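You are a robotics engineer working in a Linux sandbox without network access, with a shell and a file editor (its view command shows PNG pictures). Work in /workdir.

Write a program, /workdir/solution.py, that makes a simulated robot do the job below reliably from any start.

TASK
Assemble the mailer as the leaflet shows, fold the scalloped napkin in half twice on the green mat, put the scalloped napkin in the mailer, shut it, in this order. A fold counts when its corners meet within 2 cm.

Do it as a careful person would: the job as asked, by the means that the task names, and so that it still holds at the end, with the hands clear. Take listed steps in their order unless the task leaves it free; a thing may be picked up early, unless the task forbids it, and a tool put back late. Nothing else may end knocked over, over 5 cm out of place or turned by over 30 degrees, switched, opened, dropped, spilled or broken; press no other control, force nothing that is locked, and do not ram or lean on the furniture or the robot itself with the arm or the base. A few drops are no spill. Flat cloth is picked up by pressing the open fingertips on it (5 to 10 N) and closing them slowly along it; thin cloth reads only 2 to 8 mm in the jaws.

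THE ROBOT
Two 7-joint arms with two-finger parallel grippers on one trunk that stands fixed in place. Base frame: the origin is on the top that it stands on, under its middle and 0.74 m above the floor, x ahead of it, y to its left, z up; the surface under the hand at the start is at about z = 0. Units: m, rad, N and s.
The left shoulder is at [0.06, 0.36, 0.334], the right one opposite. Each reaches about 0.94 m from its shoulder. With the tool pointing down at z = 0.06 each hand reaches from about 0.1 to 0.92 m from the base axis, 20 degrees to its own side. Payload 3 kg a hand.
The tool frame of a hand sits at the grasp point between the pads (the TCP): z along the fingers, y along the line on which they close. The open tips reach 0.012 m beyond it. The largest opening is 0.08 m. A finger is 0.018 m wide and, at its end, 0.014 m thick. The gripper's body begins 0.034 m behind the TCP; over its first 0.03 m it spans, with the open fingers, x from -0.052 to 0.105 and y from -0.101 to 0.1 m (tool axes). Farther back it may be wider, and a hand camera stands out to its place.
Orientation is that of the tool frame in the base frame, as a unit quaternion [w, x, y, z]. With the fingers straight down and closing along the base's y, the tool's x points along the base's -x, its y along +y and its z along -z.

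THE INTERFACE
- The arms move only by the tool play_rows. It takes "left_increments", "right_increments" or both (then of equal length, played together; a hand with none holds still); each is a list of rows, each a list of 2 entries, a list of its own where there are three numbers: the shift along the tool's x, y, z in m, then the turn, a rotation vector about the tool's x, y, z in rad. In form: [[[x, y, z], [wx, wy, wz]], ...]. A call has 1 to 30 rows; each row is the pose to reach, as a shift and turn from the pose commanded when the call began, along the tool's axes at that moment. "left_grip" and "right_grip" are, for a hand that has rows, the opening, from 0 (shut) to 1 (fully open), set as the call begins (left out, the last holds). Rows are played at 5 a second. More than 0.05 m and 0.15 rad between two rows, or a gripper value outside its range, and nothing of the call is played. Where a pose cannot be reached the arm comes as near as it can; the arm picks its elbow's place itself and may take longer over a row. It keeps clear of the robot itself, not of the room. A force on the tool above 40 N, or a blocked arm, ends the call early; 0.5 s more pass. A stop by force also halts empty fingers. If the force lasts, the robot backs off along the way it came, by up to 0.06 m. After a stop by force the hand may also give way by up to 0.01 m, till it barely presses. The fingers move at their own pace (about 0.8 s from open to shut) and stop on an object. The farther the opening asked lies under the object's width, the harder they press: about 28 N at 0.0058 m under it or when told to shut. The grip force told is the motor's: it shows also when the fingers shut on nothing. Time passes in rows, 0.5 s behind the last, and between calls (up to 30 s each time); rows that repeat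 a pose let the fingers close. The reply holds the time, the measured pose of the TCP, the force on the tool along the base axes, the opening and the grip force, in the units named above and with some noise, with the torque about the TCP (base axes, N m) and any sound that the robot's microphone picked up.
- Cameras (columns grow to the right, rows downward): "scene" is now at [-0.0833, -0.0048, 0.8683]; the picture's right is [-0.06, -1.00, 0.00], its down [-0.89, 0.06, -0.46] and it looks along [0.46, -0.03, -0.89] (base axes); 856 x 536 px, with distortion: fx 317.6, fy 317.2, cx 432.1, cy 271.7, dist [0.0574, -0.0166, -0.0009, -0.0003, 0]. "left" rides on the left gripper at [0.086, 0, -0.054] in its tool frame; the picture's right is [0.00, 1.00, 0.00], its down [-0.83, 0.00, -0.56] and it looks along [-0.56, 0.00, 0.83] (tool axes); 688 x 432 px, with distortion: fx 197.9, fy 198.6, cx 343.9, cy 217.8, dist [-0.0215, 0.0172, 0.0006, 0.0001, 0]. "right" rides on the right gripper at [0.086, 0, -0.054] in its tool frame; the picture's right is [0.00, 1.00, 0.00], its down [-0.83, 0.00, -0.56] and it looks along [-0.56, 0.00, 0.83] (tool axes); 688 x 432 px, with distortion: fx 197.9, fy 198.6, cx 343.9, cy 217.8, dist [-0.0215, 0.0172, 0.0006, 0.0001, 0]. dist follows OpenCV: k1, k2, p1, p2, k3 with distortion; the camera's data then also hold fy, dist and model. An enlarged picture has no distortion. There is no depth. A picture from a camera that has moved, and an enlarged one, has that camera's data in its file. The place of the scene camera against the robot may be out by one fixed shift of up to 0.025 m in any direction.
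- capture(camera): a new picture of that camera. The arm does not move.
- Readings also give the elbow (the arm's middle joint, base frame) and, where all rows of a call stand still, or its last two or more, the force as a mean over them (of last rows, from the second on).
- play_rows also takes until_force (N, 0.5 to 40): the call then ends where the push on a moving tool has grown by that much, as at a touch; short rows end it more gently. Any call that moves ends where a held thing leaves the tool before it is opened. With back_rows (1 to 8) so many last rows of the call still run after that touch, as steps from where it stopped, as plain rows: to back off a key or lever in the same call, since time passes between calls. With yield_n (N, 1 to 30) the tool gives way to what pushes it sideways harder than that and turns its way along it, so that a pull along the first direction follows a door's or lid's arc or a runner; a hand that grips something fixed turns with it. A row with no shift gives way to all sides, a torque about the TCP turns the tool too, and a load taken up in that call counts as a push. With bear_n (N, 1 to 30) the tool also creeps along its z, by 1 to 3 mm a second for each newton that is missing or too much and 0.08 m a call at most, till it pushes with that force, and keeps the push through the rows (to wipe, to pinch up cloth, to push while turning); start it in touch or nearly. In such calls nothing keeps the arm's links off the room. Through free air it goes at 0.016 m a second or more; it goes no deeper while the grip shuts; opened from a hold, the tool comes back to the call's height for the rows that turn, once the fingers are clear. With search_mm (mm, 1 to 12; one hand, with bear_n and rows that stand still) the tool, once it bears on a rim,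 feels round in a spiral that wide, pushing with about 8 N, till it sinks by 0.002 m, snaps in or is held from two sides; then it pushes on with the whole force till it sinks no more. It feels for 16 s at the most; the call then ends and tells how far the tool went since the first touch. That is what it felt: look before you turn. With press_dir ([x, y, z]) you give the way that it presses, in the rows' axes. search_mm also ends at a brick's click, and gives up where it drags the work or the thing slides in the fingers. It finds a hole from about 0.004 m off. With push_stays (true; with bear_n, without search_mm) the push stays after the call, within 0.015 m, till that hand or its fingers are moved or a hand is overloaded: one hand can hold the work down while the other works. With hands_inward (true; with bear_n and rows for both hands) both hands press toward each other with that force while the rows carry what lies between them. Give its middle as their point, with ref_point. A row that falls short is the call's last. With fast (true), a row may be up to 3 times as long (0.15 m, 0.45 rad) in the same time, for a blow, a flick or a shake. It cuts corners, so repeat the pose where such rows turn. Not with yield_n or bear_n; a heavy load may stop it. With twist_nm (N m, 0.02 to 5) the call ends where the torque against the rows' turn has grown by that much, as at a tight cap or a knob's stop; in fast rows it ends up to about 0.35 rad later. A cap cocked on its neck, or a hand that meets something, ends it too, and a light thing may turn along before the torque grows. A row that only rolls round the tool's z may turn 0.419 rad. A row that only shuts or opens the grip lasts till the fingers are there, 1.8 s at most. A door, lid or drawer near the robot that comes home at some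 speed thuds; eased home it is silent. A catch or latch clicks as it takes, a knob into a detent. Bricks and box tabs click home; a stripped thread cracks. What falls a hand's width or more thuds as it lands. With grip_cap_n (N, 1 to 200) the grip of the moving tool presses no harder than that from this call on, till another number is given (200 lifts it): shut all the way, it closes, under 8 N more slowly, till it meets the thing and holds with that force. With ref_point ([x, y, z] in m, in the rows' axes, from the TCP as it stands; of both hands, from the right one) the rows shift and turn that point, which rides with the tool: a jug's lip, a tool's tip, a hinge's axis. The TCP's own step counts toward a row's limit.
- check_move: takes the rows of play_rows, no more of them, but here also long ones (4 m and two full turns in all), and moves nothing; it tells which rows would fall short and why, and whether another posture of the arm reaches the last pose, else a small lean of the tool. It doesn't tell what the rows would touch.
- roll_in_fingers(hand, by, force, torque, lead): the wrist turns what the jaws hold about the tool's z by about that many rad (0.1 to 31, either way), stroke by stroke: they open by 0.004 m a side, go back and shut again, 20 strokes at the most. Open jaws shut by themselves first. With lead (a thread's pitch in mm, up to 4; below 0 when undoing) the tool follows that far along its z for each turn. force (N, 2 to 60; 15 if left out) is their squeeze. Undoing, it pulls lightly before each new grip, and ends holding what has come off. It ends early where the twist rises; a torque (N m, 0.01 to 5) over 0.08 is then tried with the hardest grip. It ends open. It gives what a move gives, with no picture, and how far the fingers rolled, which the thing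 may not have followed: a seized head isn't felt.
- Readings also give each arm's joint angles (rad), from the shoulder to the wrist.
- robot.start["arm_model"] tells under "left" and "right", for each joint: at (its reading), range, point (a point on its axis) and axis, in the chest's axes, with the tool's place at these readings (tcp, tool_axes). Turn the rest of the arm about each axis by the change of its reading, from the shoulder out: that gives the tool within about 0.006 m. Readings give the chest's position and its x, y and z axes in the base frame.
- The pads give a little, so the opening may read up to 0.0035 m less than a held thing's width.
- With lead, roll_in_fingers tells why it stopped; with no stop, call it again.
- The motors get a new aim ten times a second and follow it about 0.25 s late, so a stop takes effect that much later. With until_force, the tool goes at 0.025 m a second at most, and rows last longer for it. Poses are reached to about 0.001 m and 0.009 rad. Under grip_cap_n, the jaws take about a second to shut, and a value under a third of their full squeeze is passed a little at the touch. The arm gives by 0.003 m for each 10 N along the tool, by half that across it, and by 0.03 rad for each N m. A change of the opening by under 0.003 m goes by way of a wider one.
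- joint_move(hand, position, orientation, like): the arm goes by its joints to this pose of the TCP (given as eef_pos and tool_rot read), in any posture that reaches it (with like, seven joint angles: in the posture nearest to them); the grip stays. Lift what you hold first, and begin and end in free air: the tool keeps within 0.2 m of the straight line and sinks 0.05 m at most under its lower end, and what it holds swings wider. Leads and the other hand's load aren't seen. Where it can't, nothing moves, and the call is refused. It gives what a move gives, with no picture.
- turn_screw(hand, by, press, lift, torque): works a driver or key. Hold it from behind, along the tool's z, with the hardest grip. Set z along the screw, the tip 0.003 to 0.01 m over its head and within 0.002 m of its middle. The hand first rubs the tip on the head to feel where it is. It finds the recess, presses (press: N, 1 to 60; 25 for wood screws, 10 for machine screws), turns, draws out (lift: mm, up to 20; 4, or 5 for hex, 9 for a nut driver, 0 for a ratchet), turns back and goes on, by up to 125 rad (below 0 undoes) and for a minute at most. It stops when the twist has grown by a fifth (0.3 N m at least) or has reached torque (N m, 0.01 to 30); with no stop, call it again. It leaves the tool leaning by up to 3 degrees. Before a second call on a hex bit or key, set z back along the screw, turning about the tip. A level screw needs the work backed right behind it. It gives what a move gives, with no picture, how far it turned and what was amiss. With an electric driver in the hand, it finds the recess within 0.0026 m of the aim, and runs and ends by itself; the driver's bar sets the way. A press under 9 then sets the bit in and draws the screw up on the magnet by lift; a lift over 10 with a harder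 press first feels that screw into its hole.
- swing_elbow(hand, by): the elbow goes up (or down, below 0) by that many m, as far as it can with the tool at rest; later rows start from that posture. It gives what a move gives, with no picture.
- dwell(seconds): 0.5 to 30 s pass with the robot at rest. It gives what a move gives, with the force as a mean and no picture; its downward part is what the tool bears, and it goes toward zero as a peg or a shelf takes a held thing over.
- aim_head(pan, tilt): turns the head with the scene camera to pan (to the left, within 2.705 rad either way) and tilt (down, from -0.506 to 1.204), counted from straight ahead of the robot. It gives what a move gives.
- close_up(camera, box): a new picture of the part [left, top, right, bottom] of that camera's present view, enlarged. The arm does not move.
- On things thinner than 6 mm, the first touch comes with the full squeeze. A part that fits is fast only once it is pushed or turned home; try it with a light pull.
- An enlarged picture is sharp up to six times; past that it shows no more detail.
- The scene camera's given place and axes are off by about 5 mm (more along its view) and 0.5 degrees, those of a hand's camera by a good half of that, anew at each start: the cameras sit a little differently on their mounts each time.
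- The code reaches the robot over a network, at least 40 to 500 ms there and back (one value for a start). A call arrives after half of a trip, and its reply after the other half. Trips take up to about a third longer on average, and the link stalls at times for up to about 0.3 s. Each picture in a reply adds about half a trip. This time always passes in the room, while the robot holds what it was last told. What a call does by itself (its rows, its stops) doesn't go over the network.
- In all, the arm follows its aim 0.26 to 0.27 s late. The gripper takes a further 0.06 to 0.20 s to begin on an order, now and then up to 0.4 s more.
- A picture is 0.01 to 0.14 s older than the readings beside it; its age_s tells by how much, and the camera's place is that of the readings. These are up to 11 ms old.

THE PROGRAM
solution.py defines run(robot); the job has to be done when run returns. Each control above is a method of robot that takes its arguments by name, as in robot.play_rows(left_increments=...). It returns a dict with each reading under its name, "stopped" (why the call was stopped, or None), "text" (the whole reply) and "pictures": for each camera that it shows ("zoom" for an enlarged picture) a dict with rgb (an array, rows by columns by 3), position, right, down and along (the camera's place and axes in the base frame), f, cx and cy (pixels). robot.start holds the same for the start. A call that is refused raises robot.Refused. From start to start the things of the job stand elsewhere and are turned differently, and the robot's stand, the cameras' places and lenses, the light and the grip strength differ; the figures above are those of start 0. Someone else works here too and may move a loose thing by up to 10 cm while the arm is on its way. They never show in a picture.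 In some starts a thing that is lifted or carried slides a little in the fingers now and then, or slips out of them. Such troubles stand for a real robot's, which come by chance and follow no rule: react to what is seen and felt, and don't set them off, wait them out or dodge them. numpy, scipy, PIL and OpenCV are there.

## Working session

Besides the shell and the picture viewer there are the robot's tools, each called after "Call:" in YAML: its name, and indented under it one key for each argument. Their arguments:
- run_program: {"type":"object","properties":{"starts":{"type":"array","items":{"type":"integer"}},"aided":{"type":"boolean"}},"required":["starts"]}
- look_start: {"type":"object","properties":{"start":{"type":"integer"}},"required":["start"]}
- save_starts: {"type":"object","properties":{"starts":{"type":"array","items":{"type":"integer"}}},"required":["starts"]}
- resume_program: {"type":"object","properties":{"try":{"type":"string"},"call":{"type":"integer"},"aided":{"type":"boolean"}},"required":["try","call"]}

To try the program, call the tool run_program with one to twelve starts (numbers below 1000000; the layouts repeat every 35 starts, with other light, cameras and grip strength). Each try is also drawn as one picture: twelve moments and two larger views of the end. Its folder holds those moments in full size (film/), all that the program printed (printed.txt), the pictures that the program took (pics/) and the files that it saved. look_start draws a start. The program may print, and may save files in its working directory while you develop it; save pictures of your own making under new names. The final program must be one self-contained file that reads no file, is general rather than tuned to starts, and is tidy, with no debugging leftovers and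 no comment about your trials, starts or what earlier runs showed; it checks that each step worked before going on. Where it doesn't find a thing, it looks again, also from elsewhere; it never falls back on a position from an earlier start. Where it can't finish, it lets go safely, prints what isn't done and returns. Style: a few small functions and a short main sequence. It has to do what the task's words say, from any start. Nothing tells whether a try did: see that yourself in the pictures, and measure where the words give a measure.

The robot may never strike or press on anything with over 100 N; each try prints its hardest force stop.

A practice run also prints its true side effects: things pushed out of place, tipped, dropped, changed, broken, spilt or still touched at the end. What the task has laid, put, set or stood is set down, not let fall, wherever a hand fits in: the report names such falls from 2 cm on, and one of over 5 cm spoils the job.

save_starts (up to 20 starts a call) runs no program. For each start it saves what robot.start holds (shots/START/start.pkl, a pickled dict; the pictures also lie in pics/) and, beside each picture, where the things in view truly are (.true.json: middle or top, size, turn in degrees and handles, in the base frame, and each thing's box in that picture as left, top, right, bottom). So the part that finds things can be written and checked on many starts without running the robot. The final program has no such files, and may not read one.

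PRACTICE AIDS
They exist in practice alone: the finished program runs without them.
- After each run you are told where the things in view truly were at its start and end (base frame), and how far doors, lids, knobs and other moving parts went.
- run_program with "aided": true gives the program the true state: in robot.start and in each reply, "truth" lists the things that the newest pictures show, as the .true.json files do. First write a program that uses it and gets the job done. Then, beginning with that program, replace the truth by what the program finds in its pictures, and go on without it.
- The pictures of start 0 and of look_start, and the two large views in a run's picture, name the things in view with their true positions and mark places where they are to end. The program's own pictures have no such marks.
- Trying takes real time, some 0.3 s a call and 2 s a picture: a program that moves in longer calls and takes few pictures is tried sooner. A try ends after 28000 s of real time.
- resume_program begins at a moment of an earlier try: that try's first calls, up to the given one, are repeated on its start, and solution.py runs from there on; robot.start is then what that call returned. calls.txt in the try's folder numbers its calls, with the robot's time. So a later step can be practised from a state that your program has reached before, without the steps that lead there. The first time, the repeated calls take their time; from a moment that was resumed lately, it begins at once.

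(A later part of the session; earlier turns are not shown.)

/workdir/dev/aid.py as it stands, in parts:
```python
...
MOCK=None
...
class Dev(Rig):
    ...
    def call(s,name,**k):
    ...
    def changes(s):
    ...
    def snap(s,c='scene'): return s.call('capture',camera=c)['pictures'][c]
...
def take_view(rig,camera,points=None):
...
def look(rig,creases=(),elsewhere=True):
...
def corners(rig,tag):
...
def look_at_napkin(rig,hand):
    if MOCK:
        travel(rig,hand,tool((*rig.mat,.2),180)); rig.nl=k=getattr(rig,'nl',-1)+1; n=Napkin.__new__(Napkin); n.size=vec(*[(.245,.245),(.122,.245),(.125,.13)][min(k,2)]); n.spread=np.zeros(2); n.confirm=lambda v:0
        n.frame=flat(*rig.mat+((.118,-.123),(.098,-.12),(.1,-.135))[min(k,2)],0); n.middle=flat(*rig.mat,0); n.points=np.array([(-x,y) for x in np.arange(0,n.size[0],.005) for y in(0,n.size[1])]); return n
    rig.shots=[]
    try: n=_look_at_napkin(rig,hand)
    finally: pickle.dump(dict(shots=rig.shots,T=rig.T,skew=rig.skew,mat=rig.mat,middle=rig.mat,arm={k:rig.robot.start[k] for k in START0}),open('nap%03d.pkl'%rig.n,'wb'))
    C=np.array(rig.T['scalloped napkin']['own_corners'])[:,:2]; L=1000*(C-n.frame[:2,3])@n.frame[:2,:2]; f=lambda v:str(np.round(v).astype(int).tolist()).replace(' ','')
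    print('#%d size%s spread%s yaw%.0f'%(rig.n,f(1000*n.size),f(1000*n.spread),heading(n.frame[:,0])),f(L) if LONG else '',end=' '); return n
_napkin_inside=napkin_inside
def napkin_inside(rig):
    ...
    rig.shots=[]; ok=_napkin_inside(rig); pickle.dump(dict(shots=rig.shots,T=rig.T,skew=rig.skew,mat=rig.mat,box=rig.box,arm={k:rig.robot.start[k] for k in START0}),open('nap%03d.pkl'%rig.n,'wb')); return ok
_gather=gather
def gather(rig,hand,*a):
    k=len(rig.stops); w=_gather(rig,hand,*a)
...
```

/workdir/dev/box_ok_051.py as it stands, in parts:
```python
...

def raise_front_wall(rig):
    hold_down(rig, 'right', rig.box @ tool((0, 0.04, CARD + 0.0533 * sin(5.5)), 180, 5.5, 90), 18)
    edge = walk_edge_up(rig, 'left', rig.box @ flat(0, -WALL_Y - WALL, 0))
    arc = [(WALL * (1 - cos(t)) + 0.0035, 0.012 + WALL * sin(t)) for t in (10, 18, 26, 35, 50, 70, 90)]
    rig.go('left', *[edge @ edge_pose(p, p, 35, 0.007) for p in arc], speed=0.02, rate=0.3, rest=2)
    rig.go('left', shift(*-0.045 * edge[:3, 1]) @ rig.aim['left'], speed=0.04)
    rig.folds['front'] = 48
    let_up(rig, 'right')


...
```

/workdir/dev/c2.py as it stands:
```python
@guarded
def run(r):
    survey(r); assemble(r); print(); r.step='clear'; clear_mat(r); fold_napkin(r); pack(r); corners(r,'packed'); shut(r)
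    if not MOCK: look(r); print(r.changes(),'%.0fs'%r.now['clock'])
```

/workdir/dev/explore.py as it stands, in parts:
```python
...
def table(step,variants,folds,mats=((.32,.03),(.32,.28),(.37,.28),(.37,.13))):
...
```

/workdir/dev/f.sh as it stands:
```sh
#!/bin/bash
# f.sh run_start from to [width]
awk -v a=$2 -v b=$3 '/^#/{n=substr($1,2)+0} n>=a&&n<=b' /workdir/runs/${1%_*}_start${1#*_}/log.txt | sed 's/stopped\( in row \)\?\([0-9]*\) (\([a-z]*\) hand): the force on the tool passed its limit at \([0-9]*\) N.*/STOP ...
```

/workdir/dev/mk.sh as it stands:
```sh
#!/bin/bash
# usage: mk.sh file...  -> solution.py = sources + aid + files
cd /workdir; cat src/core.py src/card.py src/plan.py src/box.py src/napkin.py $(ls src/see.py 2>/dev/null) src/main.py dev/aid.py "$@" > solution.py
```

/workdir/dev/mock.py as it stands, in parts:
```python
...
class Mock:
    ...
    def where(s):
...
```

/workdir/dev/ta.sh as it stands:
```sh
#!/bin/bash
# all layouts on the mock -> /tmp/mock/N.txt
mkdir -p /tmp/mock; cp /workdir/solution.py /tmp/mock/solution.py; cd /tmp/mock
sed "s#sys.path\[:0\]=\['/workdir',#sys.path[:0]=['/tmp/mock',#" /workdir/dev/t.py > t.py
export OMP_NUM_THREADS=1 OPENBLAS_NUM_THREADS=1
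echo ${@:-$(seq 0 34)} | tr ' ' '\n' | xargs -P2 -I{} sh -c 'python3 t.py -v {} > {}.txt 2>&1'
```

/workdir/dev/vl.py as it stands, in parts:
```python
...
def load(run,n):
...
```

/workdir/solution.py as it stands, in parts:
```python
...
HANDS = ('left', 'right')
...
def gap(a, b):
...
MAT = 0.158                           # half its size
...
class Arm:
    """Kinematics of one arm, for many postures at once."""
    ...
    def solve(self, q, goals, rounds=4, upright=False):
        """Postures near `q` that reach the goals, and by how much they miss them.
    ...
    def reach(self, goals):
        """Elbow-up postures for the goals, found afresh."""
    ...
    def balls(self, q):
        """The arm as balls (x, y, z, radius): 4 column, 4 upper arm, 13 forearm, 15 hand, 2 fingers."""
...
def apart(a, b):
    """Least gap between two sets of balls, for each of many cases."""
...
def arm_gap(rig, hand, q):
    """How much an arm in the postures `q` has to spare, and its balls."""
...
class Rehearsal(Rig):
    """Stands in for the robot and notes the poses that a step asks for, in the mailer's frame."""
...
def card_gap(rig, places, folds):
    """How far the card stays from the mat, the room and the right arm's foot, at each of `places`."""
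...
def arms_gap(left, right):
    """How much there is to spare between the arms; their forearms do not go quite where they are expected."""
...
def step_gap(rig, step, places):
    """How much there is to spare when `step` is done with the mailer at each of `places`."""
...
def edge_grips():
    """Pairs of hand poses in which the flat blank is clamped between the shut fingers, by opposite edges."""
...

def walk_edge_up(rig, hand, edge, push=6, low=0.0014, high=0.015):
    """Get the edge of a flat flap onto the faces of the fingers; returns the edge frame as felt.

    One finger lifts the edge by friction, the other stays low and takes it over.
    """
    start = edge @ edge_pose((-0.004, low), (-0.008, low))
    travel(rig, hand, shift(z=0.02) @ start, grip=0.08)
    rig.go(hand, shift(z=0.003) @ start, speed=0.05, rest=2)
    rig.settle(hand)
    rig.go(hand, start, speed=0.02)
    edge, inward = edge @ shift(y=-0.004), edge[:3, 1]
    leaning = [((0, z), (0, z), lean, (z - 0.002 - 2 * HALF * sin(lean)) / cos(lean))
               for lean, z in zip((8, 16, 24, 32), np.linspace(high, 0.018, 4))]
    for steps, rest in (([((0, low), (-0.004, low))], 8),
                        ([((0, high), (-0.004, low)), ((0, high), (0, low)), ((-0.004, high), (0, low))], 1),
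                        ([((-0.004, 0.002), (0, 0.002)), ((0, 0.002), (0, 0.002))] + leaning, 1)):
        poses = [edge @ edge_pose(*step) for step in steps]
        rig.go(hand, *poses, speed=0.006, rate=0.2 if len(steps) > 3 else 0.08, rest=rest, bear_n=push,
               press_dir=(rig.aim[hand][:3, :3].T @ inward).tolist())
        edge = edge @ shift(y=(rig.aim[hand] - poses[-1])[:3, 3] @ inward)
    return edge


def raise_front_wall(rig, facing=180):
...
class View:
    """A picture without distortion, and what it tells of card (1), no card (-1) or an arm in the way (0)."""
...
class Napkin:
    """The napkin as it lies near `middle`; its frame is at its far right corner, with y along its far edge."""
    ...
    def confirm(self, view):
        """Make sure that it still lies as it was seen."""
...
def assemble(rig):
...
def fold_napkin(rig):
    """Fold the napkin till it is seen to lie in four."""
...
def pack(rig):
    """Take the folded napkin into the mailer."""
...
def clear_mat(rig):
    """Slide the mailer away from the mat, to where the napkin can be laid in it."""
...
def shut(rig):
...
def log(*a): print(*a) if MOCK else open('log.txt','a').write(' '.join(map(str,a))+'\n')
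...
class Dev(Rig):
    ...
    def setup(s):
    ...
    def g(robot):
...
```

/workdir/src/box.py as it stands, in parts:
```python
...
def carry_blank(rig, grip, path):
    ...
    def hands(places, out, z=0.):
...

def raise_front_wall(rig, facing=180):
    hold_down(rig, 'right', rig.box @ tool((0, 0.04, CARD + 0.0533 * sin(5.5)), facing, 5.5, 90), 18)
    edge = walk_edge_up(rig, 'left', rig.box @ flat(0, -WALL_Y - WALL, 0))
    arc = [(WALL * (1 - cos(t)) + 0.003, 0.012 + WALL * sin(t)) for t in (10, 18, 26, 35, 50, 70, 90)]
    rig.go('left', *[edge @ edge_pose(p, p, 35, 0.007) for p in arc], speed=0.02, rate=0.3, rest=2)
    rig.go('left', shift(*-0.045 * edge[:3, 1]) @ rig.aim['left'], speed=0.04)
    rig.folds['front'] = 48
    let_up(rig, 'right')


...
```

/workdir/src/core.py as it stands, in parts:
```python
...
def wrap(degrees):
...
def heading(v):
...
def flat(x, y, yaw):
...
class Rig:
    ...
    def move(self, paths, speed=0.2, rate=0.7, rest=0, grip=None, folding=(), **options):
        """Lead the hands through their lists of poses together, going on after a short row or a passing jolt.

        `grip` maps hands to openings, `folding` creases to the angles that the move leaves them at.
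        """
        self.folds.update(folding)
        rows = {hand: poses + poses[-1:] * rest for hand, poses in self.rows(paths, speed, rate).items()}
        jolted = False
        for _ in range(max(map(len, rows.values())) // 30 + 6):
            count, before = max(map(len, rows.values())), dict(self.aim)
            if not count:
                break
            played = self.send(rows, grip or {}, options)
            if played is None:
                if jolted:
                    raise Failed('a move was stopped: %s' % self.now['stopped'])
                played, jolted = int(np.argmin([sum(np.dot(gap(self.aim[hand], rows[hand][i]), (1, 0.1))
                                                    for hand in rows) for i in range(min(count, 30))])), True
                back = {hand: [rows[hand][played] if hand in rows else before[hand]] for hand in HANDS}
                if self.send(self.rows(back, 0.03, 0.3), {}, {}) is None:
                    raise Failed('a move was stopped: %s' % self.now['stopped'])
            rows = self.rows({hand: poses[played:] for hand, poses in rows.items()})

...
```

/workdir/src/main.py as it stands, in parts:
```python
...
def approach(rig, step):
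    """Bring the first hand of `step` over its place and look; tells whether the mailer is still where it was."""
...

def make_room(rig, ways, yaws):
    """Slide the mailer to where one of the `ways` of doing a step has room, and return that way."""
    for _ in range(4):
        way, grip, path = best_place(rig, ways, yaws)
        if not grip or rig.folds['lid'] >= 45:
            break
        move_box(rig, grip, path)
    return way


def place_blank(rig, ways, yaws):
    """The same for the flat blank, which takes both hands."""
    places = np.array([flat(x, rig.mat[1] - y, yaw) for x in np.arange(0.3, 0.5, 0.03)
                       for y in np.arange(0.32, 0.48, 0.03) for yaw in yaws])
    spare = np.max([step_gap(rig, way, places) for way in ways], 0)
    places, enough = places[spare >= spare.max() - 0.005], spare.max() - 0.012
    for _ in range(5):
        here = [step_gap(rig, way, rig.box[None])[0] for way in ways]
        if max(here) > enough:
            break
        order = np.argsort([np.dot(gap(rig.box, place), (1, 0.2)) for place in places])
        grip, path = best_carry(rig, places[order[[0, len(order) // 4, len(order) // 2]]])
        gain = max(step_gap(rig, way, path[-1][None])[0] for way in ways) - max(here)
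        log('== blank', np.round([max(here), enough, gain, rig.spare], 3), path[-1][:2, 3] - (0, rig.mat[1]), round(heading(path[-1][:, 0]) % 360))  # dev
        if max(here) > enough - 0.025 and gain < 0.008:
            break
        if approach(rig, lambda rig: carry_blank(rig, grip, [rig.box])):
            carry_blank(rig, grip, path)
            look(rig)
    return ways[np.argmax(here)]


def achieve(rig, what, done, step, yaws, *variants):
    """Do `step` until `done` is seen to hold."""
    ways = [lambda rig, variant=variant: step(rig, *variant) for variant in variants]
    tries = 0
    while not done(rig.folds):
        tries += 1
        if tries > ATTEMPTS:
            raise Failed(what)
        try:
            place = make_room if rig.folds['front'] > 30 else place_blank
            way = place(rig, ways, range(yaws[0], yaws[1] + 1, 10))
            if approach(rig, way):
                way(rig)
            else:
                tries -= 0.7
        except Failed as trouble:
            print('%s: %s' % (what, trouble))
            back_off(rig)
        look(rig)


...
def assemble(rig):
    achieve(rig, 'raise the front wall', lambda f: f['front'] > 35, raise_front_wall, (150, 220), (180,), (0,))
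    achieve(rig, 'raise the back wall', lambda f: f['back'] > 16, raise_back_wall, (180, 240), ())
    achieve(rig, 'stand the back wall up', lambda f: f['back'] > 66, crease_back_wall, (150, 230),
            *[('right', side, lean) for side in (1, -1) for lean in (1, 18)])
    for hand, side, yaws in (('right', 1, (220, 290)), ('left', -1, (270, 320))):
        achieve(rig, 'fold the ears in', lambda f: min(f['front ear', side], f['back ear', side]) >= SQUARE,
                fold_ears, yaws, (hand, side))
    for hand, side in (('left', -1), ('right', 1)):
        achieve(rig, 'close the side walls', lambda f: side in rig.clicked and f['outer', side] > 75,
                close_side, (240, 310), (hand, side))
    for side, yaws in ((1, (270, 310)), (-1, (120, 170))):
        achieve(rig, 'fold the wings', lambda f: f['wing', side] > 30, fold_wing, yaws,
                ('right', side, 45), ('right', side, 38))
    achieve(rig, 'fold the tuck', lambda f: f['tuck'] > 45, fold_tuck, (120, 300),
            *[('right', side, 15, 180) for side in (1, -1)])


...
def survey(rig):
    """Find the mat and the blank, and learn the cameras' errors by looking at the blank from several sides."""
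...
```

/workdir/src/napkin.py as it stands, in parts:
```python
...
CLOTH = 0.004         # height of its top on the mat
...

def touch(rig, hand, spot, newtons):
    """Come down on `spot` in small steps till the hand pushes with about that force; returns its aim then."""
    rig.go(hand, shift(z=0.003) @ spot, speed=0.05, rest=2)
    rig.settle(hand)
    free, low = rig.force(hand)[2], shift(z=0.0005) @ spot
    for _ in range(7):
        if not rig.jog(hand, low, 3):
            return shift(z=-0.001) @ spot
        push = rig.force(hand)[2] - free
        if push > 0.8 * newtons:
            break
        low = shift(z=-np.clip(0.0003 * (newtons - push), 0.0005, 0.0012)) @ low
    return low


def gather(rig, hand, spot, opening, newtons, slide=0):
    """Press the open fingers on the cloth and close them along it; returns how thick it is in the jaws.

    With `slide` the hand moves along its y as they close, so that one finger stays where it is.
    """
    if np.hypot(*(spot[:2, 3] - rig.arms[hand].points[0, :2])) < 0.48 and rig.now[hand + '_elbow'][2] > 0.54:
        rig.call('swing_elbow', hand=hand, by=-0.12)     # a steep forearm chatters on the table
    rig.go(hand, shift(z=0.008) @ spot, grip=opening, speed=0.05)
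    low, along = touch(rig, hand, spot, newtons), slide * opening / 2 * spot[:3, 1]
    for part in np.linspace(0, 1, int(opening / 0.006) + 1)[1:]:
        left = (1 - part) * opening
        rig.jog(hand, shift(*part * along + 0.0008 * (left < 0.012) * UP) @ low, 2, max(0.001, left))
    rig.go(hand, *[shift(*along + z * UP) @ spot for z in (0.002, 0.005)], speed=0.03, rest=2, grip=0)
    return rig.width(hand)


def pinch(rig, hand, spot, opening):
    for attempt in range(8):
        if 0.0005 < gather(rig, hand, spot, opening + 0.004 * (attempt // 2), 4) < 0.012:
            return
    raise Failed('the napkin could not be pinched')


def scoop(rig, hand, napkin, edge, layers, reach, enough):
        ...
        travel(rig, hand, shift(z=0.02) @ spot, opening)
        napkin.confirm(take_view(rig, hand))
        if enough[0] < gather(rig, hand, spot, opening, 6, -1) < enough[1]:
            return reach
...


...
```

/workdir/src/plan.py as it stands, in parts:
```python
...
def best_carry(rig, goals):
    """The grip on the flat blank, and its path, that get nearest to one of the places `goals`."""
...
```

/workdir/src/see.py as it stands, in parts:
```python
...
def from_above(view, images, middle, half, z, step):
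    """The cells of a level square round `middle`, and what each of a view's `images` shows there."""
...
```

```bash
cd /workdir; python3 - <<'E'
def sub(f,a,b):
    s=open(f).read(); assert s.count(a)==1,(f,a,s.count(a)); open(f,'w').write(s.replace(a,b))
sub('src/core.py','''% self.now['stopped'])
            rows = self.rows(''','''% self.now['stopped'])
            else:
                grip = None
            rows = self.rows(''')
E
dev/mk.sh dev/c2.py; cat > /tmp/q.py <<'E'
import sys; sys.path[:0]=['/workdir','/workdir/dev']
import solution as S, mock, numpy as np
from solution import *
for st in (6,):
    m=mock.Mock(st); S.MOCK=m; r=Dev(m); r.setup(); print(r.mat,r.leaflet,r.box[:2,3]-(0,r.mat[1]))
    xs,ys=np.arange(0.3, 0.5, 0.03),np.arange(0.32, 0.48, 0.03)
    for yaw in range(150,221,10):
        places = np.array([flat(x, r.mat[1] - y, yaw) for y in ys for x in xs])
        sp=step_gap(r,raise_front_wall,places); cg=card_gap(r,places,r.folds)
        grips=edge_grips(); room=1; balls={}
        for hand,arm in r.arms.items():
            poses=np.concatenate([places@g[hand] for g in grips]); q,miss=arm.solve(arm.reach(poses),poses,5); s_,balls[hand]=arm_gap(r,hand,q)
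            room=np.minimum(room,np.minimum(np.where(miss>.004,-miss,s_),abs(poses[:,:2,3]-r.mat).max(1)-MAT-.005))
        room=np.minimum(room,arms_gap(balls['left'],balls['right'])).reshape(len(grips),-1).max(0)
        print(yaw,'step | card | carry')
        for a,b,c in zip(*[np.clip(1000*v,-99,99).astype(int).reshape(len(ys),-1) for v in(sp,cg,room)]): print(*['%3d'%v for v in a],'|',*['%3d'%v for v in b],'|',*['%3d'%v for v in c])
E
python3 /tmp/q.py
```

```text
[0.32 0.08] (0.502, -0.205) [ 0.263 -0.372]
150 step | card | carry
-54 -61 -66 -54 -48 -61 -65 | -20 -20 -20 -20 -20 -20 -20 |   8  28  49  48  18  32  30
-88 -49 -51 -43 -33 -47 -50 |  26  26  20  20  20  20  17 |   7  26  41  48  18  23  30
-99 -50 -47 -45 -38 -51 -53 |  63  54  40  31  20  20  17 |  23   9  16  35  18  14  27
-99 -44 -44 -41 -38 -51 -55 |  84  80  65  50  35  31  17 |  42  39  39  16  18  -7  11
-97 -54 -31 -36 -34 -53 -57 |  54  54  54  54  54  46  17 |  38  56  45  15  18 -11  12
-99 -56 -29 -35 -34 -49 -58 |  24  24  24  24  24  24  17 |  15  36  45  15  18  -1  21
160 step | card | carry
-74 -50 -45 -47 -48 -46 -61 | -20 -20 -20 -20 -20 -20 -20 |  -3  14  14  14  14  33  10
-75 -36 -24 -28 -30 -28 -46 |  34  20  20  20  20  20  15 | -16  -7   6  25  14  10  10
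-78 -35 -21 -28 -30 -30 -47 |  50  38  27  21  20  20  15 |   4 -11  -8   8  14 -10  23
-81 -53 -18 -24 -27 -29 -48 |  70  66  52  42  32  22  15 |  20  11   3  -1  14  -1  27
-99 -57 -15 -17 -17 -26 -48 |  40  40  40  40  40  40  15 |  45  31  28  28  14   7  26
-99 -59 -15  -5 -18 -28 -49 |  10  10  10  10  10  10  10 |  22   6  30  28  -1  14   9
170 step | card | carry
-48 -22  -2   2 -19 -23 -24 |  20  20  20  20  20  20  20 | -11 -14 -17 -10  -1  10  -3
-78 -28  -7   2 -19 -23 -24 |  27  20  20  20  20  20  20 |  -9 -17 -17   5   8  10  26
-98 -48  -9   2 -19 -23 -23 |  33  20  20  20  20  20  20 |  -9 -17 -17  -3  16  13  12
-98 -56  -5   7 -17 -22 -23 |  58  45  38  29  24  20  20 |  -1  -7 -11 -15  11  15   3
-99 -54  -7  10 -14 -19 -22 |  35  35  35  35  35  35  20 |  28  16   7   0   8  15   7
-97 -54 -22   0 -11 -14 -24 |   5   5   5   5   5   5   5 |  48  30   6  21  19   4  21
180 step | card | carry
-60 -17   3  18   7 -16 -21 |  23  20  20  20  20  20  20 |   7 -11 -17 -17   0  14   6
-84 -37   0  17   7 -16 -20 |  23  20  20  20  20  20  20 |   2 -11 -17 -17   6  15  10
-75 -46  -1  17   6 -17 -20 |  34  20  20  20  20  20  20 |   1 -11 -17  -5  13  14  17
-98 -50 -15  17   6 -17 -21 |  45  28  20  20  20  20  20 |   1 -13 -17  -1  15   0  27
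-93 -48  -5  31  13 -13 -19 |  41  41  41  41  40  40  28 |   2 -10 -10  13  16  11  40
-36 -11   0   9   0 -20 -21 |  11  11  11  11  11  11  11 |  23  19  19  15   2  28  56
190 step | card | carry
-62 -15  11  17  18   8 -14 |  28  20  20  20  20  20  20 |  -3  -3 -17   0  14   4  36
-77 -29   0  17  17   8 -15 |  29  20  20  20  20  20  20 |  25  -2 -17   8  16  11  42
-85 -40 -10  18  17   7 -15 |  36  20  20  20  20  20  20 |  25  -2 -11  14   9  20  51
-49  -2   6  18  17   7 -15 |  42  31  20  20  20  20  20 |  25  -2   7  14   4  32  61
-23   0  13  20  19   8 -15 |  35  35  30  22  22  22  20 |  25  -2   2   4  20  48  55
-20 -11   2   4   3  -3 -22 |   5   5   5   5   5   5   5 |  29   2 -15   5  30  50  50
200 step | card | carry
-80 -48 -24   3  17  16   2 | -20 -20 -20   4  20  20  15 |  -4  -5   3  14   7  39  65
-66 -10  -3  18  17  16   2 |  33  20  20  20  20  20  15 |   9   9  12  15  15  46  58
-21  -5  12  18  17  16   1 |  42  20  20  20  20  20  15 |  39  26  11   2  26  53  52
-15   0  13  18  16  15   1 |  54  26  20  20  20  20  15 |  54  26  -1   6  29  49  47
 -9   3  24  17  15  14   1 |  40  37  29  20  20  20  15 |  54  26  -1 -10  15  43  43
-16  -2   8   7   6   5   0 |  10  10  10  10  10  10  10 |  53  26  -1 -17   5  25  40
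210 step | card | carry
-42 -34 -24 -22 -22   0 -24 | -20 -20 -20 -20 -20   7 -20 | -31   9  16  12  43  51  50
 -8  -1  18  17  16   6 -22 |  26  20  20  20  20   9 -20 |  -1  -1  -1  14  35  47  45
 -7   0  18  17  15   5 -22 |  44  24  20  20  20   9 -20 |  28  28  28   3  18  44  41
 -9   6  18  16  14   5 -22 |  57  33  20  20  20   9 -20 |  57  56  31   3   4  30  39
-17  11  19  14  13   4 -23 |  54  49  22  20  20   9 -20 |  51  50  31   3  -5  18  35
-57 -41  18  16  12   3 -23 |  24  24  24  24  20   9 -20 |  45  44  31   3 -17   0  19
220 step | card | carry
-34 -27 -21 -21 -25 -31 -56 | -20 -20 -20 -20 -20 -20 -48 | -25 -22 -10   7  29  42  39
-35 -30 -23 -21  -4 -21 -50 | -20 -20 -20 -20  -1 -18 -48 |  -7  -7  -7  -7  11  36  37
-13  -6   6  13   6 -21 -50 |  34  20  20  20  11 -18 -48 |  22  22  22  22  -1  25  36
-25  -5   1  10   5 -21 -50 |  52  34  20  20  11 -18 -48 |  48  46  45  25  -4  12  29
-64 -47 -35 -23 -25 -46 -72 |  73  51  28  20  11 -18 -48 |  43  41  39  25  -4  -5  13
-69 -42 -30 -22 -27 -46 -71 |  48  48  48  29  11 -18 -48 |  39  37  35  25  -4 -21   1
```

```bash
cd /workdir; cat > /tmp/q.py <<'E'
import sys,re,glob; sys.path[:0]=['/workdir','/workdir/dev']
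import solution as S, mock, numpy as np
from solution import *
def planned(r,box):
    trial=Rehearsal(r); raise_front_wall(trial); q={}; b={}; g=[]
    for hand,pose,afresh,folds in trial.moments:
        arm=r.arms[hand]; goals=(box@pose)[None]; q[hand],miss=arm.solve(arm.reach(goals) if afresh else q[hand],goals,5); room,b[hand]=arm_gap(r,hand,q[hand])
        if len(b)==2: g.append(min(apart(b['left'][:,8:],b['right'][:,:19])[0],apart(b['left'][:,8:19],b['right'][:,19:])[0]))
    return np.round(1000*np.array(g)).astype(int)
for f in sorted(glob.glob('runs/070_*/log.txt')+glob.glob('runs/063_*/log.txt')):
    st=int(f.split('start')[1].split('/')[0]); t=open(f).read()
    if '-- raise_front' not in t: continue
    i=t.index('-- raise_front'); M=re.findall(r'M=\((\d+),(-?\d+),\d+,(\d+)',t[:i])[-1]
    m=mock.Mock(st%35); S.MOCK=m; r=Dev(m); r.setup(); box=flat(int(M[0])/1e3,int(M[1])/1e3,int(M[2]))
    L=[l for l in t[i:].split('\n')[:22] if 'walk_edge' in l or 'raise_front_wall:4' in l]
    print(f[5:-8],M,r.mat[1],'plan',planned(r,box)[:6],'spare %.3f'%step_gap(r,raise_front_wall,box[None])[0],'real',[(re.findall(r'gap(-?\d+)',l) or ['-'])[0]+'!'*('leant' in l) for l in L])
E
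python3 /tmp/q.py | sed "s/'//g"
```

```text
063_start0 (420, -344, 167) 0.08 plan [33 75 66 68] spare 0.020 real [-, -, -, -, -, 21, -, -]
063_start12 (409, -257, 174) 0.18 plan [43 80 72 79] spare 0.030 real [-, -, -, -, -, 17, -, -]
063_start13 (388, -248, 220) 0.13 plan [ 40 115  92 107] spare 0.027 real [-, -, -, -, -, -, -, -]
063_start14 (393, -234, 220) 0.18 plan [ 40 116  92 108] spare 0.027 real [-, -, -, -, -, -, -, -]
063_start22 (393, -164, 190) 0.28 plan [ 52 125  97 130] spare 0.032 real [-, -, -, -, -, -, -, -]
063_start33 (392, -232, 221) 0.18 plan [ 40 115  92 108] spare 0.027 real [-, -, -, -, -, -, -, -]
063_start4 (390, -310, 190) 0.13 plan [ 45 119  94 104] spare 0.031 real [-, -, -, -, -, -, -, -, -, -]
063_start6 (389, -360, 180) 0.08 plan [ 45 119  94 102] spare 0.032 real [-, -, -, -, -, -, -, -, -]
063_start9 (390, -317, 179) 0.13 plan [ 43 107  93  98] spare 0.027 real [-, -, -, -, -, -, -, -]
070_start103 (363, -220, 197) 0.18 plan [ 43 118  93 107] spare 0.018 real [-, 21, 22, 22, 22, 19, -, -, -]
070_start70 (416, -347, 167) 0.08 plan [34 76 66 68] spare 0.021 real [-, 22, 24, 24, 24, 20, 14!, 19!, 14, -, -]
070_start71 (406, -382, 170) 0.03 plan [44 91 78 78] spare 0.031 real [-, 23, 25, 23, 24, 20, 13, -, -]
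070_start72 (390, -199, 180) 0.18 plan [ 51  95  92 103] spare 0.038 real [-, -, -, -, -, -, 25, -, -]
070_start74 (324, -279, 207) 0.13 plan [ 75 114 102 102] spare 0.001 real [-, -, -, -, -, -, -, -, -]
070_start76 (368, -376, 163) 0.08 plan [30 71 61 60] spare -0.006 real [-, 18, 16, 18, 20, 15, 13!, 12!]
070_start78 (421, -183, 178) 0.23 plan [49 85 82 91] spare 0.036 real [-, -, -, -, -, -, -, -, -]
070_start84 (390, -182, 186) 0.18 plan [ 51 115  96 125] spare 0.038 real [-, -, -, -, -, -, -, -, -, -]
070_start90 (360, -409, 199) 0.03 plan [42 84 81 81] spare 0.029 real [-, -, -, -, -, -, -, -, -]
070_start92 (378, -164, 182) 0.28 plan [ 55 103  98 116] spare 0.035 real [-, -, -, -, -, -, -, -, -, -]
070_start96 (450, -278, 180) 0.13 plan [48 95 85 90] spare 0.033 real [-, -, -, -, -, -, -, -, -]
070_start99 (419, -280, 180) 0.13 plan [45 99 89 94] spare 0.032 real [-, -, -, -, -, -, -, -, -]
```

```bash
cd /workdir; python3 - <<'E'
def sub(f,a,b):
    s=open(f).read(); assert s.count(a)==1,(f,a,s.count(a)); open(f,'w').write(s.replace(a,b))
s=open('src/main.py').read()
a=s.index("def place_blank"); b=s.index("def achieve")
s=s[:a]+'''def place_blank(rig, ways, yaws):
    """The same for the flat blank, which takes both hands."""
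    def spare_at(place):
        off = abs(wrap(heading(place[:, 0]) - np.mean(yaws))) - np.ptp(yaws) / 2
        return step_gap(rig, ways[0], place[None])[0] - 0.0025 * max(0, off)
    places = np.array([[flat(x, rig.mat[1] - y, yaw) for x in np.arange(0.3, 0.5, 0.03)
                        for y in np.arange(0.32, 0.48, 0.03)] for yaw in yaws])
    spare = np.array([step_gap(rig, ways[0], some) for some in places])
    enough = spare.max() / 2 - 0.002
    for _ in range(6):
        here = spare_at(rig.box)
        if here > enough:
            break
        worth = spare - (spare < enough) - 0.1 * np.linalg.norm(places[..., :2, 3] - rig.box[:2, 3], axis=2)
        goals = [some[np.argmax(value)] for some, value in zip(places, worth) if value.max() > -0.5]
        grip, path = best_carry(rig, goals + [max(places[spare > enough], key=lambda place: place[0, 3])])
        log('== blank', np.round([here, enough, spare_at(path[-1]), rig.spare], 3), path[-1][:2, 3] - (0, rig.mat[1]), round(heading(path[-1][:, 0]) % 360))  # dev
        if here > 0 and spare_at(path[-1]) < here + 0.005:
            break
        if approach(rig, lambda rig: carry_blank(rig, grip, [rig.box])):
            carry_blank(rig, grip, path)
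            look(rig)
    return ways[0]


'''+s[b:]
open('src/main.py','w').write(s)
sub('src/main.py','(150, 220), (180,), (0,))','(180, 220), ())')
sub('src/box.py','def raise_front_wall(rig, facing=180):','def raise_front_wall(rig):')
sub('src/box.py',', facing, 5.5, 90), 18)',', 180, 5.5, 90), 18)')
E
cat > dev/c3.py <<'E'
@guarded
def run(r):
    survey(r); t=time.time(); place_blank(r,[raise_front_wall],range(180,221,10)); print('end %.3f'%step_gap(r,raise_front_wall,r.box[None])[0],round(heading(r.box[:,0])%360),'%.0fs'%(time.time()-t))
E
dev/mk.sh dev/c3.py; time dev/ta.sh; for i in $(seq 0 34); do echo "$i: $(grep -v '^stops\|calls' /tmp/mock/$i.txt | sed 's/== blank//; s/make_room//; s/place_blank>//; s/q\[.*//' | tr -s ' ' | tr '\n' ';' | cut -c1-330)"; done
```

```text
0:  [-0.152 0.014 -0.028 0.036] [ 0.418 -0.412] 164; [-0.028 0.014 0.01 0.036] [ 0.408 -0.439] 172; [0.01 0.014 0.013 0.032] [ 0.405 -0.439] 173;end 0.030 172 6s;
1:  [-0.282 0.014 0.028 0.033] [ 0.48 -0.41] 180;end 0.028 180 3s;
2:  [-0.371 0.018 0.002 0.031] [ 0.385 -0.37 ] 171; [0.002 0.018 0.04 0.04 ] [ 0.39 -0.35] 180;end 0.040 180 5s;
3:  [-0.279 0.018 0.036 0.025] [ 0.48 -0.44] 180;end 0.036 180 3s;
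4:  [-0.069 0.014 0.031 0.027] [ 0.36 -0.44] 210;end 0.031 210 3s;
5:  [-0.086 0.016 0.032 0.04 ] [ 0.36 -0.41] 210;end 0.032 210 3s;
6:  [-0.338 0.014 -0.057 0.027] [ 0.372 -0.444] 161; [-0.057 0.014 -0.046 0.022] [ 0.403 -0.46 ] 164; [-0.046 0.014 -0.039 0.019] [ 0.401 -0.457] 167; [-0.039 0.014 -0.035 0.015] [ 0.427 -0.471] 171; [-0.035 0.014 0.019 0.015] [ 0.42 -0.44] 190; route spare right 0.007 stand_clear [ 0.42 -0.47 0.312]; route spare right 0.010 carry_
7:  [-0.193 0.015 0.029 0.032] [ 0.39 -0.41] 180;end 0.029 180 3s;
8:  [-0.283 0.018 0.04 0.027] [ 0.39 -0.41] 180;end 0.040 180 3s;
9:  [-0.231 0.014 0.029 0.024] [ 0.39 -0.44] 180;end 0.029 180 3s;
10:  [-0.115 0.018 0.038 0.04 ] [ 0.42 -0.41] 180;end 0.038 180 3s;
11:  [-0.421 0.014 0.028 0.015] [ 0.39 -0.44] 180;end 0.028 180 3s;!18 carry_blank>travel>travel r reach -0.014 [ 0.33 -0.48 0.18] ;
12:  [0.014 0.018 0.038 0.039] [ 0.42 -0.41] 180;end 0.038 180 3s;
13: end 0.019 221 0s;
14:  [-0.125 0.018 0.031 0.039] [ 0.39 -0.44] 200;end 0.031 200 3s;
15:  [-0.068 0.015 0.031 0.025] [ 0.36 -0.41] 210;end 0.031 210 3s;
16:  [-0.112 0.018 0.038 0.038] [ 0.42 -0.41] 180;end 0.038 180 3s;
17:  [-0.14 0.015 0.03 0.034] [ 0.39 -0.38] 180;end 0.030 180 3s;
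18:  [-0.095 0.018 0.038 0.03 ] [ 0.42 -0.41] 180;end 0.038 180 3s;
19:  [-0.181 0.015 0.032 0.04 ] [ 0.39 -0.44] 180;end 0.032 180 3s;
20:  [-0.284 0.014 -0.191 0.026] [ 0.315 -0.44 ] 249; [-0.191 0.014 0.03 0.028] [ 0.36 -0.38] 210;end 0.030 210 6s;
21:  [-0.263 0.015 0.032 0.03 ] [ 0.39 -0.44] 180;end 0.032 180 3s;
22:  [-0.085 0.018 -0.002 0.04 ] [ 0.315 -0.393] 186; [-0.002 0.018 0.04 0.024] [ 0.33 -0.38] 180;end 0.040 180 5s;
23:  [-0.193 0.018 0.028 0.04 ] [ 0.36 -0.41] 220;end 0.028 220 3s;
24:  [-0.094 0.014 0.032 0.012] [ 0.39 -0.41] 180;end 0.032 180 3s;
25:  [-0.014 0.016 0.032 0.038] [ 0.39 -0.41] 190;end 0.032 190 3s;
26:  [-0.154 0.015 -0.105 0.028] [ 0.471 -0.402] 153; [-0.105 0.015 -0.085 0.021] [ 0.472 -0.403] 158; [-0.085 0.015 0.034 0.012] [ 0.45 -0.41] 180;end 0.034 180 8s;
27: end 0.040 179 0s;
28:  [-0.051 0.018 0.029 0.04 ] [ 0.36 -0.41] 220;end 0.029 220 3s;
29:  [-0.147 0.016 0.032 0.033] [ 0.48 -0.44] 180;end 0.032 180 3s;
30:  [-0.255 0.018 0.031 0.033] [ 0.48 -0.38] 180;end 0.031 180 3s;
31:  [-0.238 0.018 0.031 0.024] [ 0.39 -0.44] 200;end 0.031 200 3s;!18 carry_blank>travel>travel r reach -0.015 [ 0.34 -0.47 0.14] ;
32:  [-0.063 0.018 0.028 0.04 ] [ 0.36 -0.44] 210;end 0.028 210 3s;
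33:  [-0.326 0.018 -0.03 0.025] [ 0.366 -0.453] 231; [-0.03 0.018 0.028 0.04 ] [ 0.36 -0.41] 220; route spare right 0.002 carry_blank [ 0.568 -0.262 0.033];end 0.028 220 6s;
34:  [-0.195 0.014 -0.129 0.03 ] [ 0.468 -0.414] 148; [-0.129 0.014 -0.109 0.018] [ 0.465 -0.418] 154; [-0.109 0.014 0.028 -0.002] [ 0.45 -0.44] 190; route spare right -0.002 carry_blank [ 0.276 -0.36 0.033];end 0.028 190 8s;
real	1m44.682s
user	3m7.729s
sys	0m9.984s
```

```bash
cd /workdir; cut -c1-200 runs/071_start20/printed.txt | head -5; dev/f.sh 071_20 1 75 150 | sed 's/gather/ga/' | cut -c1-125 | awk 'NR<=48'
```

```text
v 5
#5 size[244,242] spread[3,3] yaw2  r!!!w0.3 folding the napkin: a move was stopped: stopped in row 2 (left hand): the arm was blocked (arm near the other arm); the commanded pose is now the measured o
#32 size[241,241] spread[3,2] yaw1  rw1.9 l!!w1.7 #70 size[117,249] spread[2,1] yaw-1  0[[-2,247,4],[1,2,4],[-1,-2,5],[6,242,4]]249
rw2.2 G[[-12,214,4],[1,0,4],[1,-4,5],[-12,223,9]]227 L[[-5,56,14],[1,0,4],[1,-4,5],[-3,61,28]]69 R[[-2,18,18],[1,-22,4],[0,-30,5],[-1,-14,30]]50
E[[7,108,9],[12,83,4],[14,76,5],[10,74,7]]34
#1 3s stand_clear:11  M=(293,-359,2,273,0) 
#6 9s fold_by_ridge:5  R[0,-1,0] w23.6 
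#8 14s fold_by_ridge:5  R[0,0,0] w23.6 
#9 16s fold_by_ridge:5  L[1,0,0] w23.9 
#11 19s fold_by_ridge:5  L[1,0,-1] w23.9 gap20
#12 23s ga:6  right hand out of reach, approached as far as the arm can: row 1
#13 24s ga:7  R[0,0,1] w23.6 
#17 28s touch:6  R[1,-1,1] w23.6 STOP r3 right 40N
#18 30s ga:11  R[-1,-2,2] w17.7 
#19 31s ga:11  R[-1,0,0] w11.9 STOP r2 right 40N
#20 33s ga:11  R[2,4,-4] w4.9 
#21 34s ga:11  R[-1,0,0] w0.3 STOP r1 right 40N
#22 36s ga:12  R[0,0,0] w0.3 
#23 39s ga:6  gap12 | right hand out of reach, approached as far as the arm can: row 1 | the right forearm leant on something
#24 39s ga:7  R[1,0,0] w24.1 gap13 | the left forearm leant on something, up to 7 N | stopped in row 1 (left hand): the arm w
#25 40s ga:7  gap12 | stopped in row 2 (left hand): the arm was blocked (arm near the other arm)
#26 42s back_off:3  L[0,0,0] w40.1 R[0,0,0] w40.2 gap13
#27 44s back_off:4  R[1,0,-2] w40.2 
#29 48s stand_clear:11  R[1,0,1] w40.2 
#33 54s fold_by_ridge:5  R[-1,0,0] w23.9 
#35 59s fold_by_ridge:5  R[0,0,2] w23.9 
#36 60s fold_by_ridge:5  L[0,0,0] w24.1 
#38 64s fold_by_ridge:5  L[0,0,-1] w24.1 gap20
#39 67s ga:6  right hand out of reach, approached as far as the arm can: row 1
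#40 68s ga:7  R[0,1,0] w23.9 
#43 72s touch:6  R[1,0,3] w23.9 
#44 73s touch:6  R[1,0,8] w23.9 
#45 74s ga:11  R[-1,1,7] w18.2 
#46 75s ga:11  R[0,1,8] w11.6 
#47 77s ga:11  R[0,1,4] w5.5 
#48 78s ga:11  R[0,0,3] w1.9 
#49 80s ga:12  R[-1,1,1] w1.9 
#50 81s ga:6  left hand out of reach, approached as far as the arm can: row 1
#51 82s ga:7  L[0,1,0] w24.1 
#55 88s touch:6  L[1,0,5] w24.1 STOP r3 left 40N
#56 89s ga:11  L[-2,1,18] w17.8 STOP r2 left 40N
#57 90s ga:11  L[2,0,1] w11.9 
#58 92s ga:11  L[0,0,0] w5.8 
#59 93s ga:11  L[-1,0,0] w1.7 
#60 95s ga:12  L[-1,0,-1] w1.7 
#63 105s lay:4  L[0,0,0] w13.7 R[0,0,0] w13.7 
#71 116s scoop:6  R[0,1,0] w50.8 
#73 119s scoop:6  R[0,0,-1] w50.8 
#74 120s ga:7  R[0,0,0] w50.8 
```

```bash
cd /workdir; python3 - <<'E'
def sub(f,a,b):
    s=open(f).read(); assert s.count(a)==1,(f,a,s.count(a)); open(f,'w').write(s.replace(a,b))
sub('src/napkin.py','''    if np.hypot(*(spot[:2, 3] - rig.arms[hand].points[0, :2])) < 0.48 and rig.now[hand + '_elbow'][2] > 0.54:
        rig.call('swing_elbow', hand=hand, by=-0.12)     # a steep forearm chatters on the table
''','')
sub('src/napkin.py','''def touch(rig''','''def drop_elbow(rig, hand):
    """Near the shoulder the forearm stands steep, and then the fingers chatter on the table."""
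    if np.hypot(*(rig.aim[hand][:2, 3] - rig.arms[hand].points[0, :2])) < 0.48 and rig.now[hand + '_elbow'][2] > 0.54:
        rig.call('swing_elbow', hand=hand, by=-0.12)


def touch(rig''')
sub('src/napkin.py','''    for attempt in range(8):
''','''    drop_elbow(rig, hand)
    for attempt in range(8):
''')
sub('src/napkin.py','''        napkin.confirm(take_view(rig, hand))
''','''        drop_elbow(rig, hand)
        napkin.confirm(take_view(rig, hand))
''')
sub('dev/aid.py',"_gather=gather\n","""_smooth=smooth
def smooth(rig,hand,spot):
    if not MOCK: rig.snap(hand); corners(rig,'R')
    _smooth(rig,hand,spot)
_gather=gather
""")
sub('dev/aid.py',"f(L) if LONG else '',end=' '); return n","f(L) if LONG or np.ptp(L,axis=0).max()<100 else '','span %.0f'%np.linalg.norm(L[:,None]-L,axis=2).max(),end=' '); return n")
E
cat > dev/c2.py <<'E'
@guarded
def run(r):
    survey(r); assemble(r); print(); r.step='clear'; clear_mat(r); fold_napkin(r); pack(r); corners(r,'packed'); shut(r)
    if not MOCK: print(r.changes(),'%.0fs'%r.now['clock'])
E
dev/mk.sh dev/c2.py; dev/ta.sh 20 22; cat /tmp/mock/20.txt /tmp/mock/22.txt | grep -v "^--" | cut -c1-150; python3 -m pyflakes solution.py 2>&1 | head -5
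cat > /tmp/q.py <<'E'
import pickle,glob
exec(''.join(open('/workdir/src/%s.py'%n).read() for n in('core','card','plan','box','napkin','see')))
class R: pass
def mk(d,k):
    cam,p,now=d['shots'][k]; p=dict(p); p['rgb']=cv2.imdecode(p['rgb'],1)
    r=R(); r.skew=d['skew']; r.now=now; r.arms={h:Arm(d['arm'],h) for h in HANDS}; return r,cam,View(r,cam,p)
for s in (70,71,72,78,90,92,96,99,103):
    fs=[pickle.load(open(f,'rb')) for f in sorted(glob.glob(f'runs/070_start{s}/look*.pkl'))]
    for d in [d for d in fs if d['where']=='pack']+[[d for d in fs if d['step']=='clear'][-1]]:
        for k in range(len(d['shots'])):
            r,cam,v=mk(d,k)
            if cam=='right': r.box=d['truth'][0]; take_view=lambda *a:v; print(s,d['where'],napkin_inside(r),end='; ')
    f=sorted(glob.glob(f'runs/070_start{s}/nap*.pkl')); d=pickle.load(open(f[-1],'rb')); n=Napkin(mk(d,-1)[2],d['mat']); n.confirm(mk(d,-1)[2])
    try: n.confirm(mk(pickle.load(open(f[0],'rb')),-1)[2])
    except Failed as e: print(e)
E
python3 /tmp/q.py
```

```text
== blank [-0.284  0.014 -0.191  0.026] [ 0.315 -0.44 ] 249
== blank [-0.191  0.014  0.03   0.028] [ 0.36 -0.38] 210
== raise_back_wall () [0.005 0.024 0.032] ('left', -1) [(0.4, -0.41, 200)]
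== raise_back_wall () [0.016 0.023 0.04 ] ('left', -1) [(0.43, -0.38, 200)]
== crease_back_wall ('right', 1, 18) [-0.042  0.04   0.046] ('left', 1) [(0.46, -0.32, 170)]
== fold_ears ('right', 1) [-0.057  0.026  0.019] ('right', 1) [(0.49, -0.47, 230)]
== fold_ears ('right', 1) [0.021 0.029 0.036] ('right', 1) [(0.49, -0.44, 240)]
== fold_ears ('left', -1) [-0.09   0.014  0.043] ('left', -1) [(0.4, -0.47, 280)]
     route spare left 0.005 stand_clear [0.33  0.    0.212]
== close_side ('right', 1) [-0.038  0.04   0.06 ] ('right', 1) [(0.4, -0.38, 280)]
== fold_wing ('right', -1, 45) [-0.164  0.039  0.043] ('left', -1) [(0.31, -0.32, 140)]
== fold_tuck ('right', -1, 15, 180) [0.016 0.039 0.049] ('left', 1) [(0.34, -0.35, 140)]
== clear 0.078 [-0.087  0.04   0.03 ] ('right', -1) [(0.49, -0.44, 230)]
== shut_lid (66, 52) [-0.234  0.02   0.049] ('left', -1) [(0.37, -0.29, 280)]
stops
20 [0.32 0.03] 1065s 468 calls 26
!164 make_room>move_box>slide_box arms -0.005 [ 0.3  -0.39  0.03] q[ 1.5  1.1 -0.3  1.3  0.3  0.5 -0.3]
!165 approach>let_go arms -0.005 [ 0.3  -0.39  0.03] q[ 1.5  1.1 -0.3  1.3  0.3  0.5 -0.3]
!166 approach>let_go>release>set_grip arms -0.005 [ 0.3  -0.39  0.03] q[ 1.5  1.1 -0.3  1.3  0.3  0.5 -0.3]
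!167 approach>let_go>release arms -0.002 [ 0.3  -0.38  0.05] q[ 1.5  1.  -0.3  1.3  0.3  0.5 -0.3]
!168 approach>stand_clear>travel>travel arms -0.004 [ 0.29 -0.38  0.1 ] q[ 1.5  0.9 -0.3  1.4  0.3  0.6 -0.3]
!169 approach>stand_clear>travel>travel>swing_to arms -0.000 [ 0.29 -0.38  0.12] q[ 1.5  0.9 -0.3  1.5  0.3  0.6 -0.3]
!323 fold_napkin>fold_by_ridge>pinch>gather>gather arms -0.002 [0.32 0.11 0.03] q[-0.1  0.5  0.9  2.8  0.9 -0.2 -1.8]
!324 fold_napkin>fold_by_ridge>pinch>gather>gather>touch arms -0.005 [0.32 0.11 0.02] q[-0.1  0.5  0.9  2.8  0.9 -0.3 -1.8]
!325 fold_napkin>fold_by_ridge>pinch>gather>gather>touch>jog arms -0.006 [0.32 0.11 0.02] q[-0.1  0.6  0.9  2.8  0.9 -0.3 -1.8]
!326 fold_napkin>fold_by_ridge>pinch>gather>gather>touch>jog arms -0.007 [0.32 0.11 0.02] q[-0.1  0.6  0.9  2.8  0.9 -0.3 -1.8]
!327 fold_napkin>fold_by_ridge>pinch>gather>gather>touch>jog arms -0.008 [0.32 0.11 0.02] q[-0.1  0.6  0.9  2.8  0.9 -0.3 -1.8]
!330 fold_napkin>fold_by_ridge>pinch>gather>gather>touch>jog arms -0.007 [0.32 0.11 0.01] q[-0.1  0.6  0.9  2.8  0.9 -0.3 -1.8]
!332 fold_napkin>fold_by_ridge>pinch>gather>gather>jog arms -0.007 [0.32 0.11 0.01] q[-0.1  0.6  0.9  2.8  0.9 -0.3 -1.8]
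!333 fold_napkin>fold_by_ridge>pinch>gather>gather>jog arms -0.006 [0.32 0.11 0.01] q[-0.1  0.6  0.9  2.8  0.9 -0.3 -1.8]
!336 fold_napkin>fold_by_ridge>pinch>gather>gather arms -0.006 [0.32 0.11 0.02] q[-0.1  0.6  0.9  2.8  0.9 -0.3 -1.8]
!337 fold_napkin>fold_by_ridge>both arms -0.007 [0.32 0.11 0.04] q[-0.1  0.5  0.9  2.8  1.  -0.2 -1.8]
!339 fold_napkin>fold_by_ridge>both arms -0.000 [0.33 0.12 0.06] q[ 0.1  0.2  0.8  2.8  1.2  0.  -2. ]
!340 fold_napkin>fold_by_ridge>both arms -0.010 [0.31 0.12 0.02] q[ 0.3  0.4  0.6  2.6  2.  -0.  -2.8]
!341 fold_napkin>fold_by_ridge>both arms -0.012 [0.31 0.12 0.02] q[ 0.3  0.4  0.5  2.6  2.  -0.  -2.8]
!443 shut>shut_lid>lower_lid>both l pole -0.016 [ 0.31 -0.17  0.07] q[ 2.2  0.9 -1.   2.3  2.8  0.8 -2.4]
!456 shut>shut_lid>tuck_in l pole -0.004 [ 0.31 -0.28  0.08] q[ 1.7  0.8 -0.5  2.   0.   0.1 -0.1]
== blank [-0.085  0.018 -0.002  0.04 ] [ 0.315 -0.393] 186
== blank [-0.002  0.018  0.04   0.024] [ 0.33 -0.38] 180
== raise_back_wall () [-0.155  0.04   0.062] ('left', -1) [(0.37, -0.38, 220)]
== crease_back_wall ('right', 1, 18) [-0.004  0.039  0.044] ('right', 1) [(0.4, -0.32, 180)]
== fold_ears ('right', 1) [-0.034  0.033  0.035] ('right', 1) [(0.43, -0.41, 280)]
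== fold_ears ('left', -1) [-0.024  0.03   0.053] ('left', -1) [(0.49, -0.38, 310)]
== close_side ('left', -1) [0.021 0.04  0.053] ('right', 1) [(0.4, -0.47, 310)]
== close_side ('right', 1) [0.017 0.04  0.091] ('right', 1) [(0.37, -0.41, 310)]
     route spare left -0.007 stand_clear [0.38  0.56  0.312]
== fold_wing ('right', -1, 45) [-0.123  0.04   0.071] ('left', -1) [(0.37, -0.41, 160)]
== fold_tuck ('right', -1, 15, 180) [0.019 0.04  0.101] ('left', 1) [(0.4, -0.38, 140)]
== clear 0.078 [-0.06  0.04  0.03] ('left', -1) [(0.43, -0.38, 270)]
== shut_lid (62, 45) [-0.029  0.026  0.099] ('left', -1) [(0.37, -0.38, 280)]
stops
22 [0.37 0.28] 1099s 481 calls 26
!105 make_room>move_box>slide_box r rightwall -0.003 [ 0.31 -0.01  0.03] q[-0.4  1.2  1.2  2.5 -1.8  1.2  2. ]
!109 approach>stand_clear>travel>travel r rightwall -0.000 [0.32 0.05 0.25] q[-0.4  1.2  1.8  2.3 -1.4  1.7  1.9]
!110 approach>stand_clear>travel>travel>swing_to r rightwall -0.000 [0.32 0.05 0.25] q[-0.4  1.2  1.8  2.3 -1.4  1.7  1.9]
!202 close_side>travel>travel l pole -0.011 [ 0.21 -0.04  0.02] q[ 2.4  0.8 -0.8  2.5  2.   0.3  0.4]
!204 close_side l pole -0.011 [ 0.22 -0.04  0.02] q[ 2.4  0.8 -0.8  2.5  2.   0.3  0.5]
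!212 close_side>set_grip l pole -0.017 [ 0.3  -0.15  0.05] q[ 2.   0.9 -0.9  2.1  1.   0.8  1.2]
!213 close_side l pole -0.017 [ 0.3  -0.15  0.05] q[ 2.   0.8 -0.9  2.1  1.   0.7  1.2]
python3.13: No module named pyflakes
white 0.61 of 1.00 70 pack True; white 0.61 of 1.00 70 pack True; c933 Traceback (most recent call last):
  File "/tmp/q.py", line 13, in <module>
    f=sorted(glob.glob(f'runs/070_start{s}/nap*.pkl')); d=pickle.load(open(f[-1],'rb')); n=Napkin(mk(d,-1)[2],d['mat']); n.confirm(mk(d,-1)[2])
                                                                                                                         ~~~~~~~~~^^^^^^^^^^^^^
  File "<string>", line 1614, in confirm
Failed: the napkin has been moved
```

```bash
cd /workdir; cat > /tmp/q2.py <<'E'
exec(open('/tmp/q.py').read().split('for s in (70')[0])
ims=[]
for s in (70,72,90,96):
    f=sorted(glob.glob(f'runs/070_start{s}/nap*.pkl')); d=pickle.load(open(f[-1],'rb')); v=mk(d,-1)[2]; n=Napkin(v,d['mat'])
    cells,pink,free,*ch=from_above(v,[v.pink,v.free]+[v.rgb[...,i] for i in(2,1,0)],n.near,.26,CLOTH,.001)
    i=np.uint8(np.stack(ch,-1)); wrong=(free>.5)&np.where(pink<-.2,n.inside,n.outside); i[wrong]=(0,0,255); print(wrong.sum()); ims.append(i[90:430,90:430][::-1,::-1])
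cv2.imwrite('/tmp/a.png',np.concatenate(ims,1))
E
python3 /tmp/q2.py
```

```text
933
3
0
26
```

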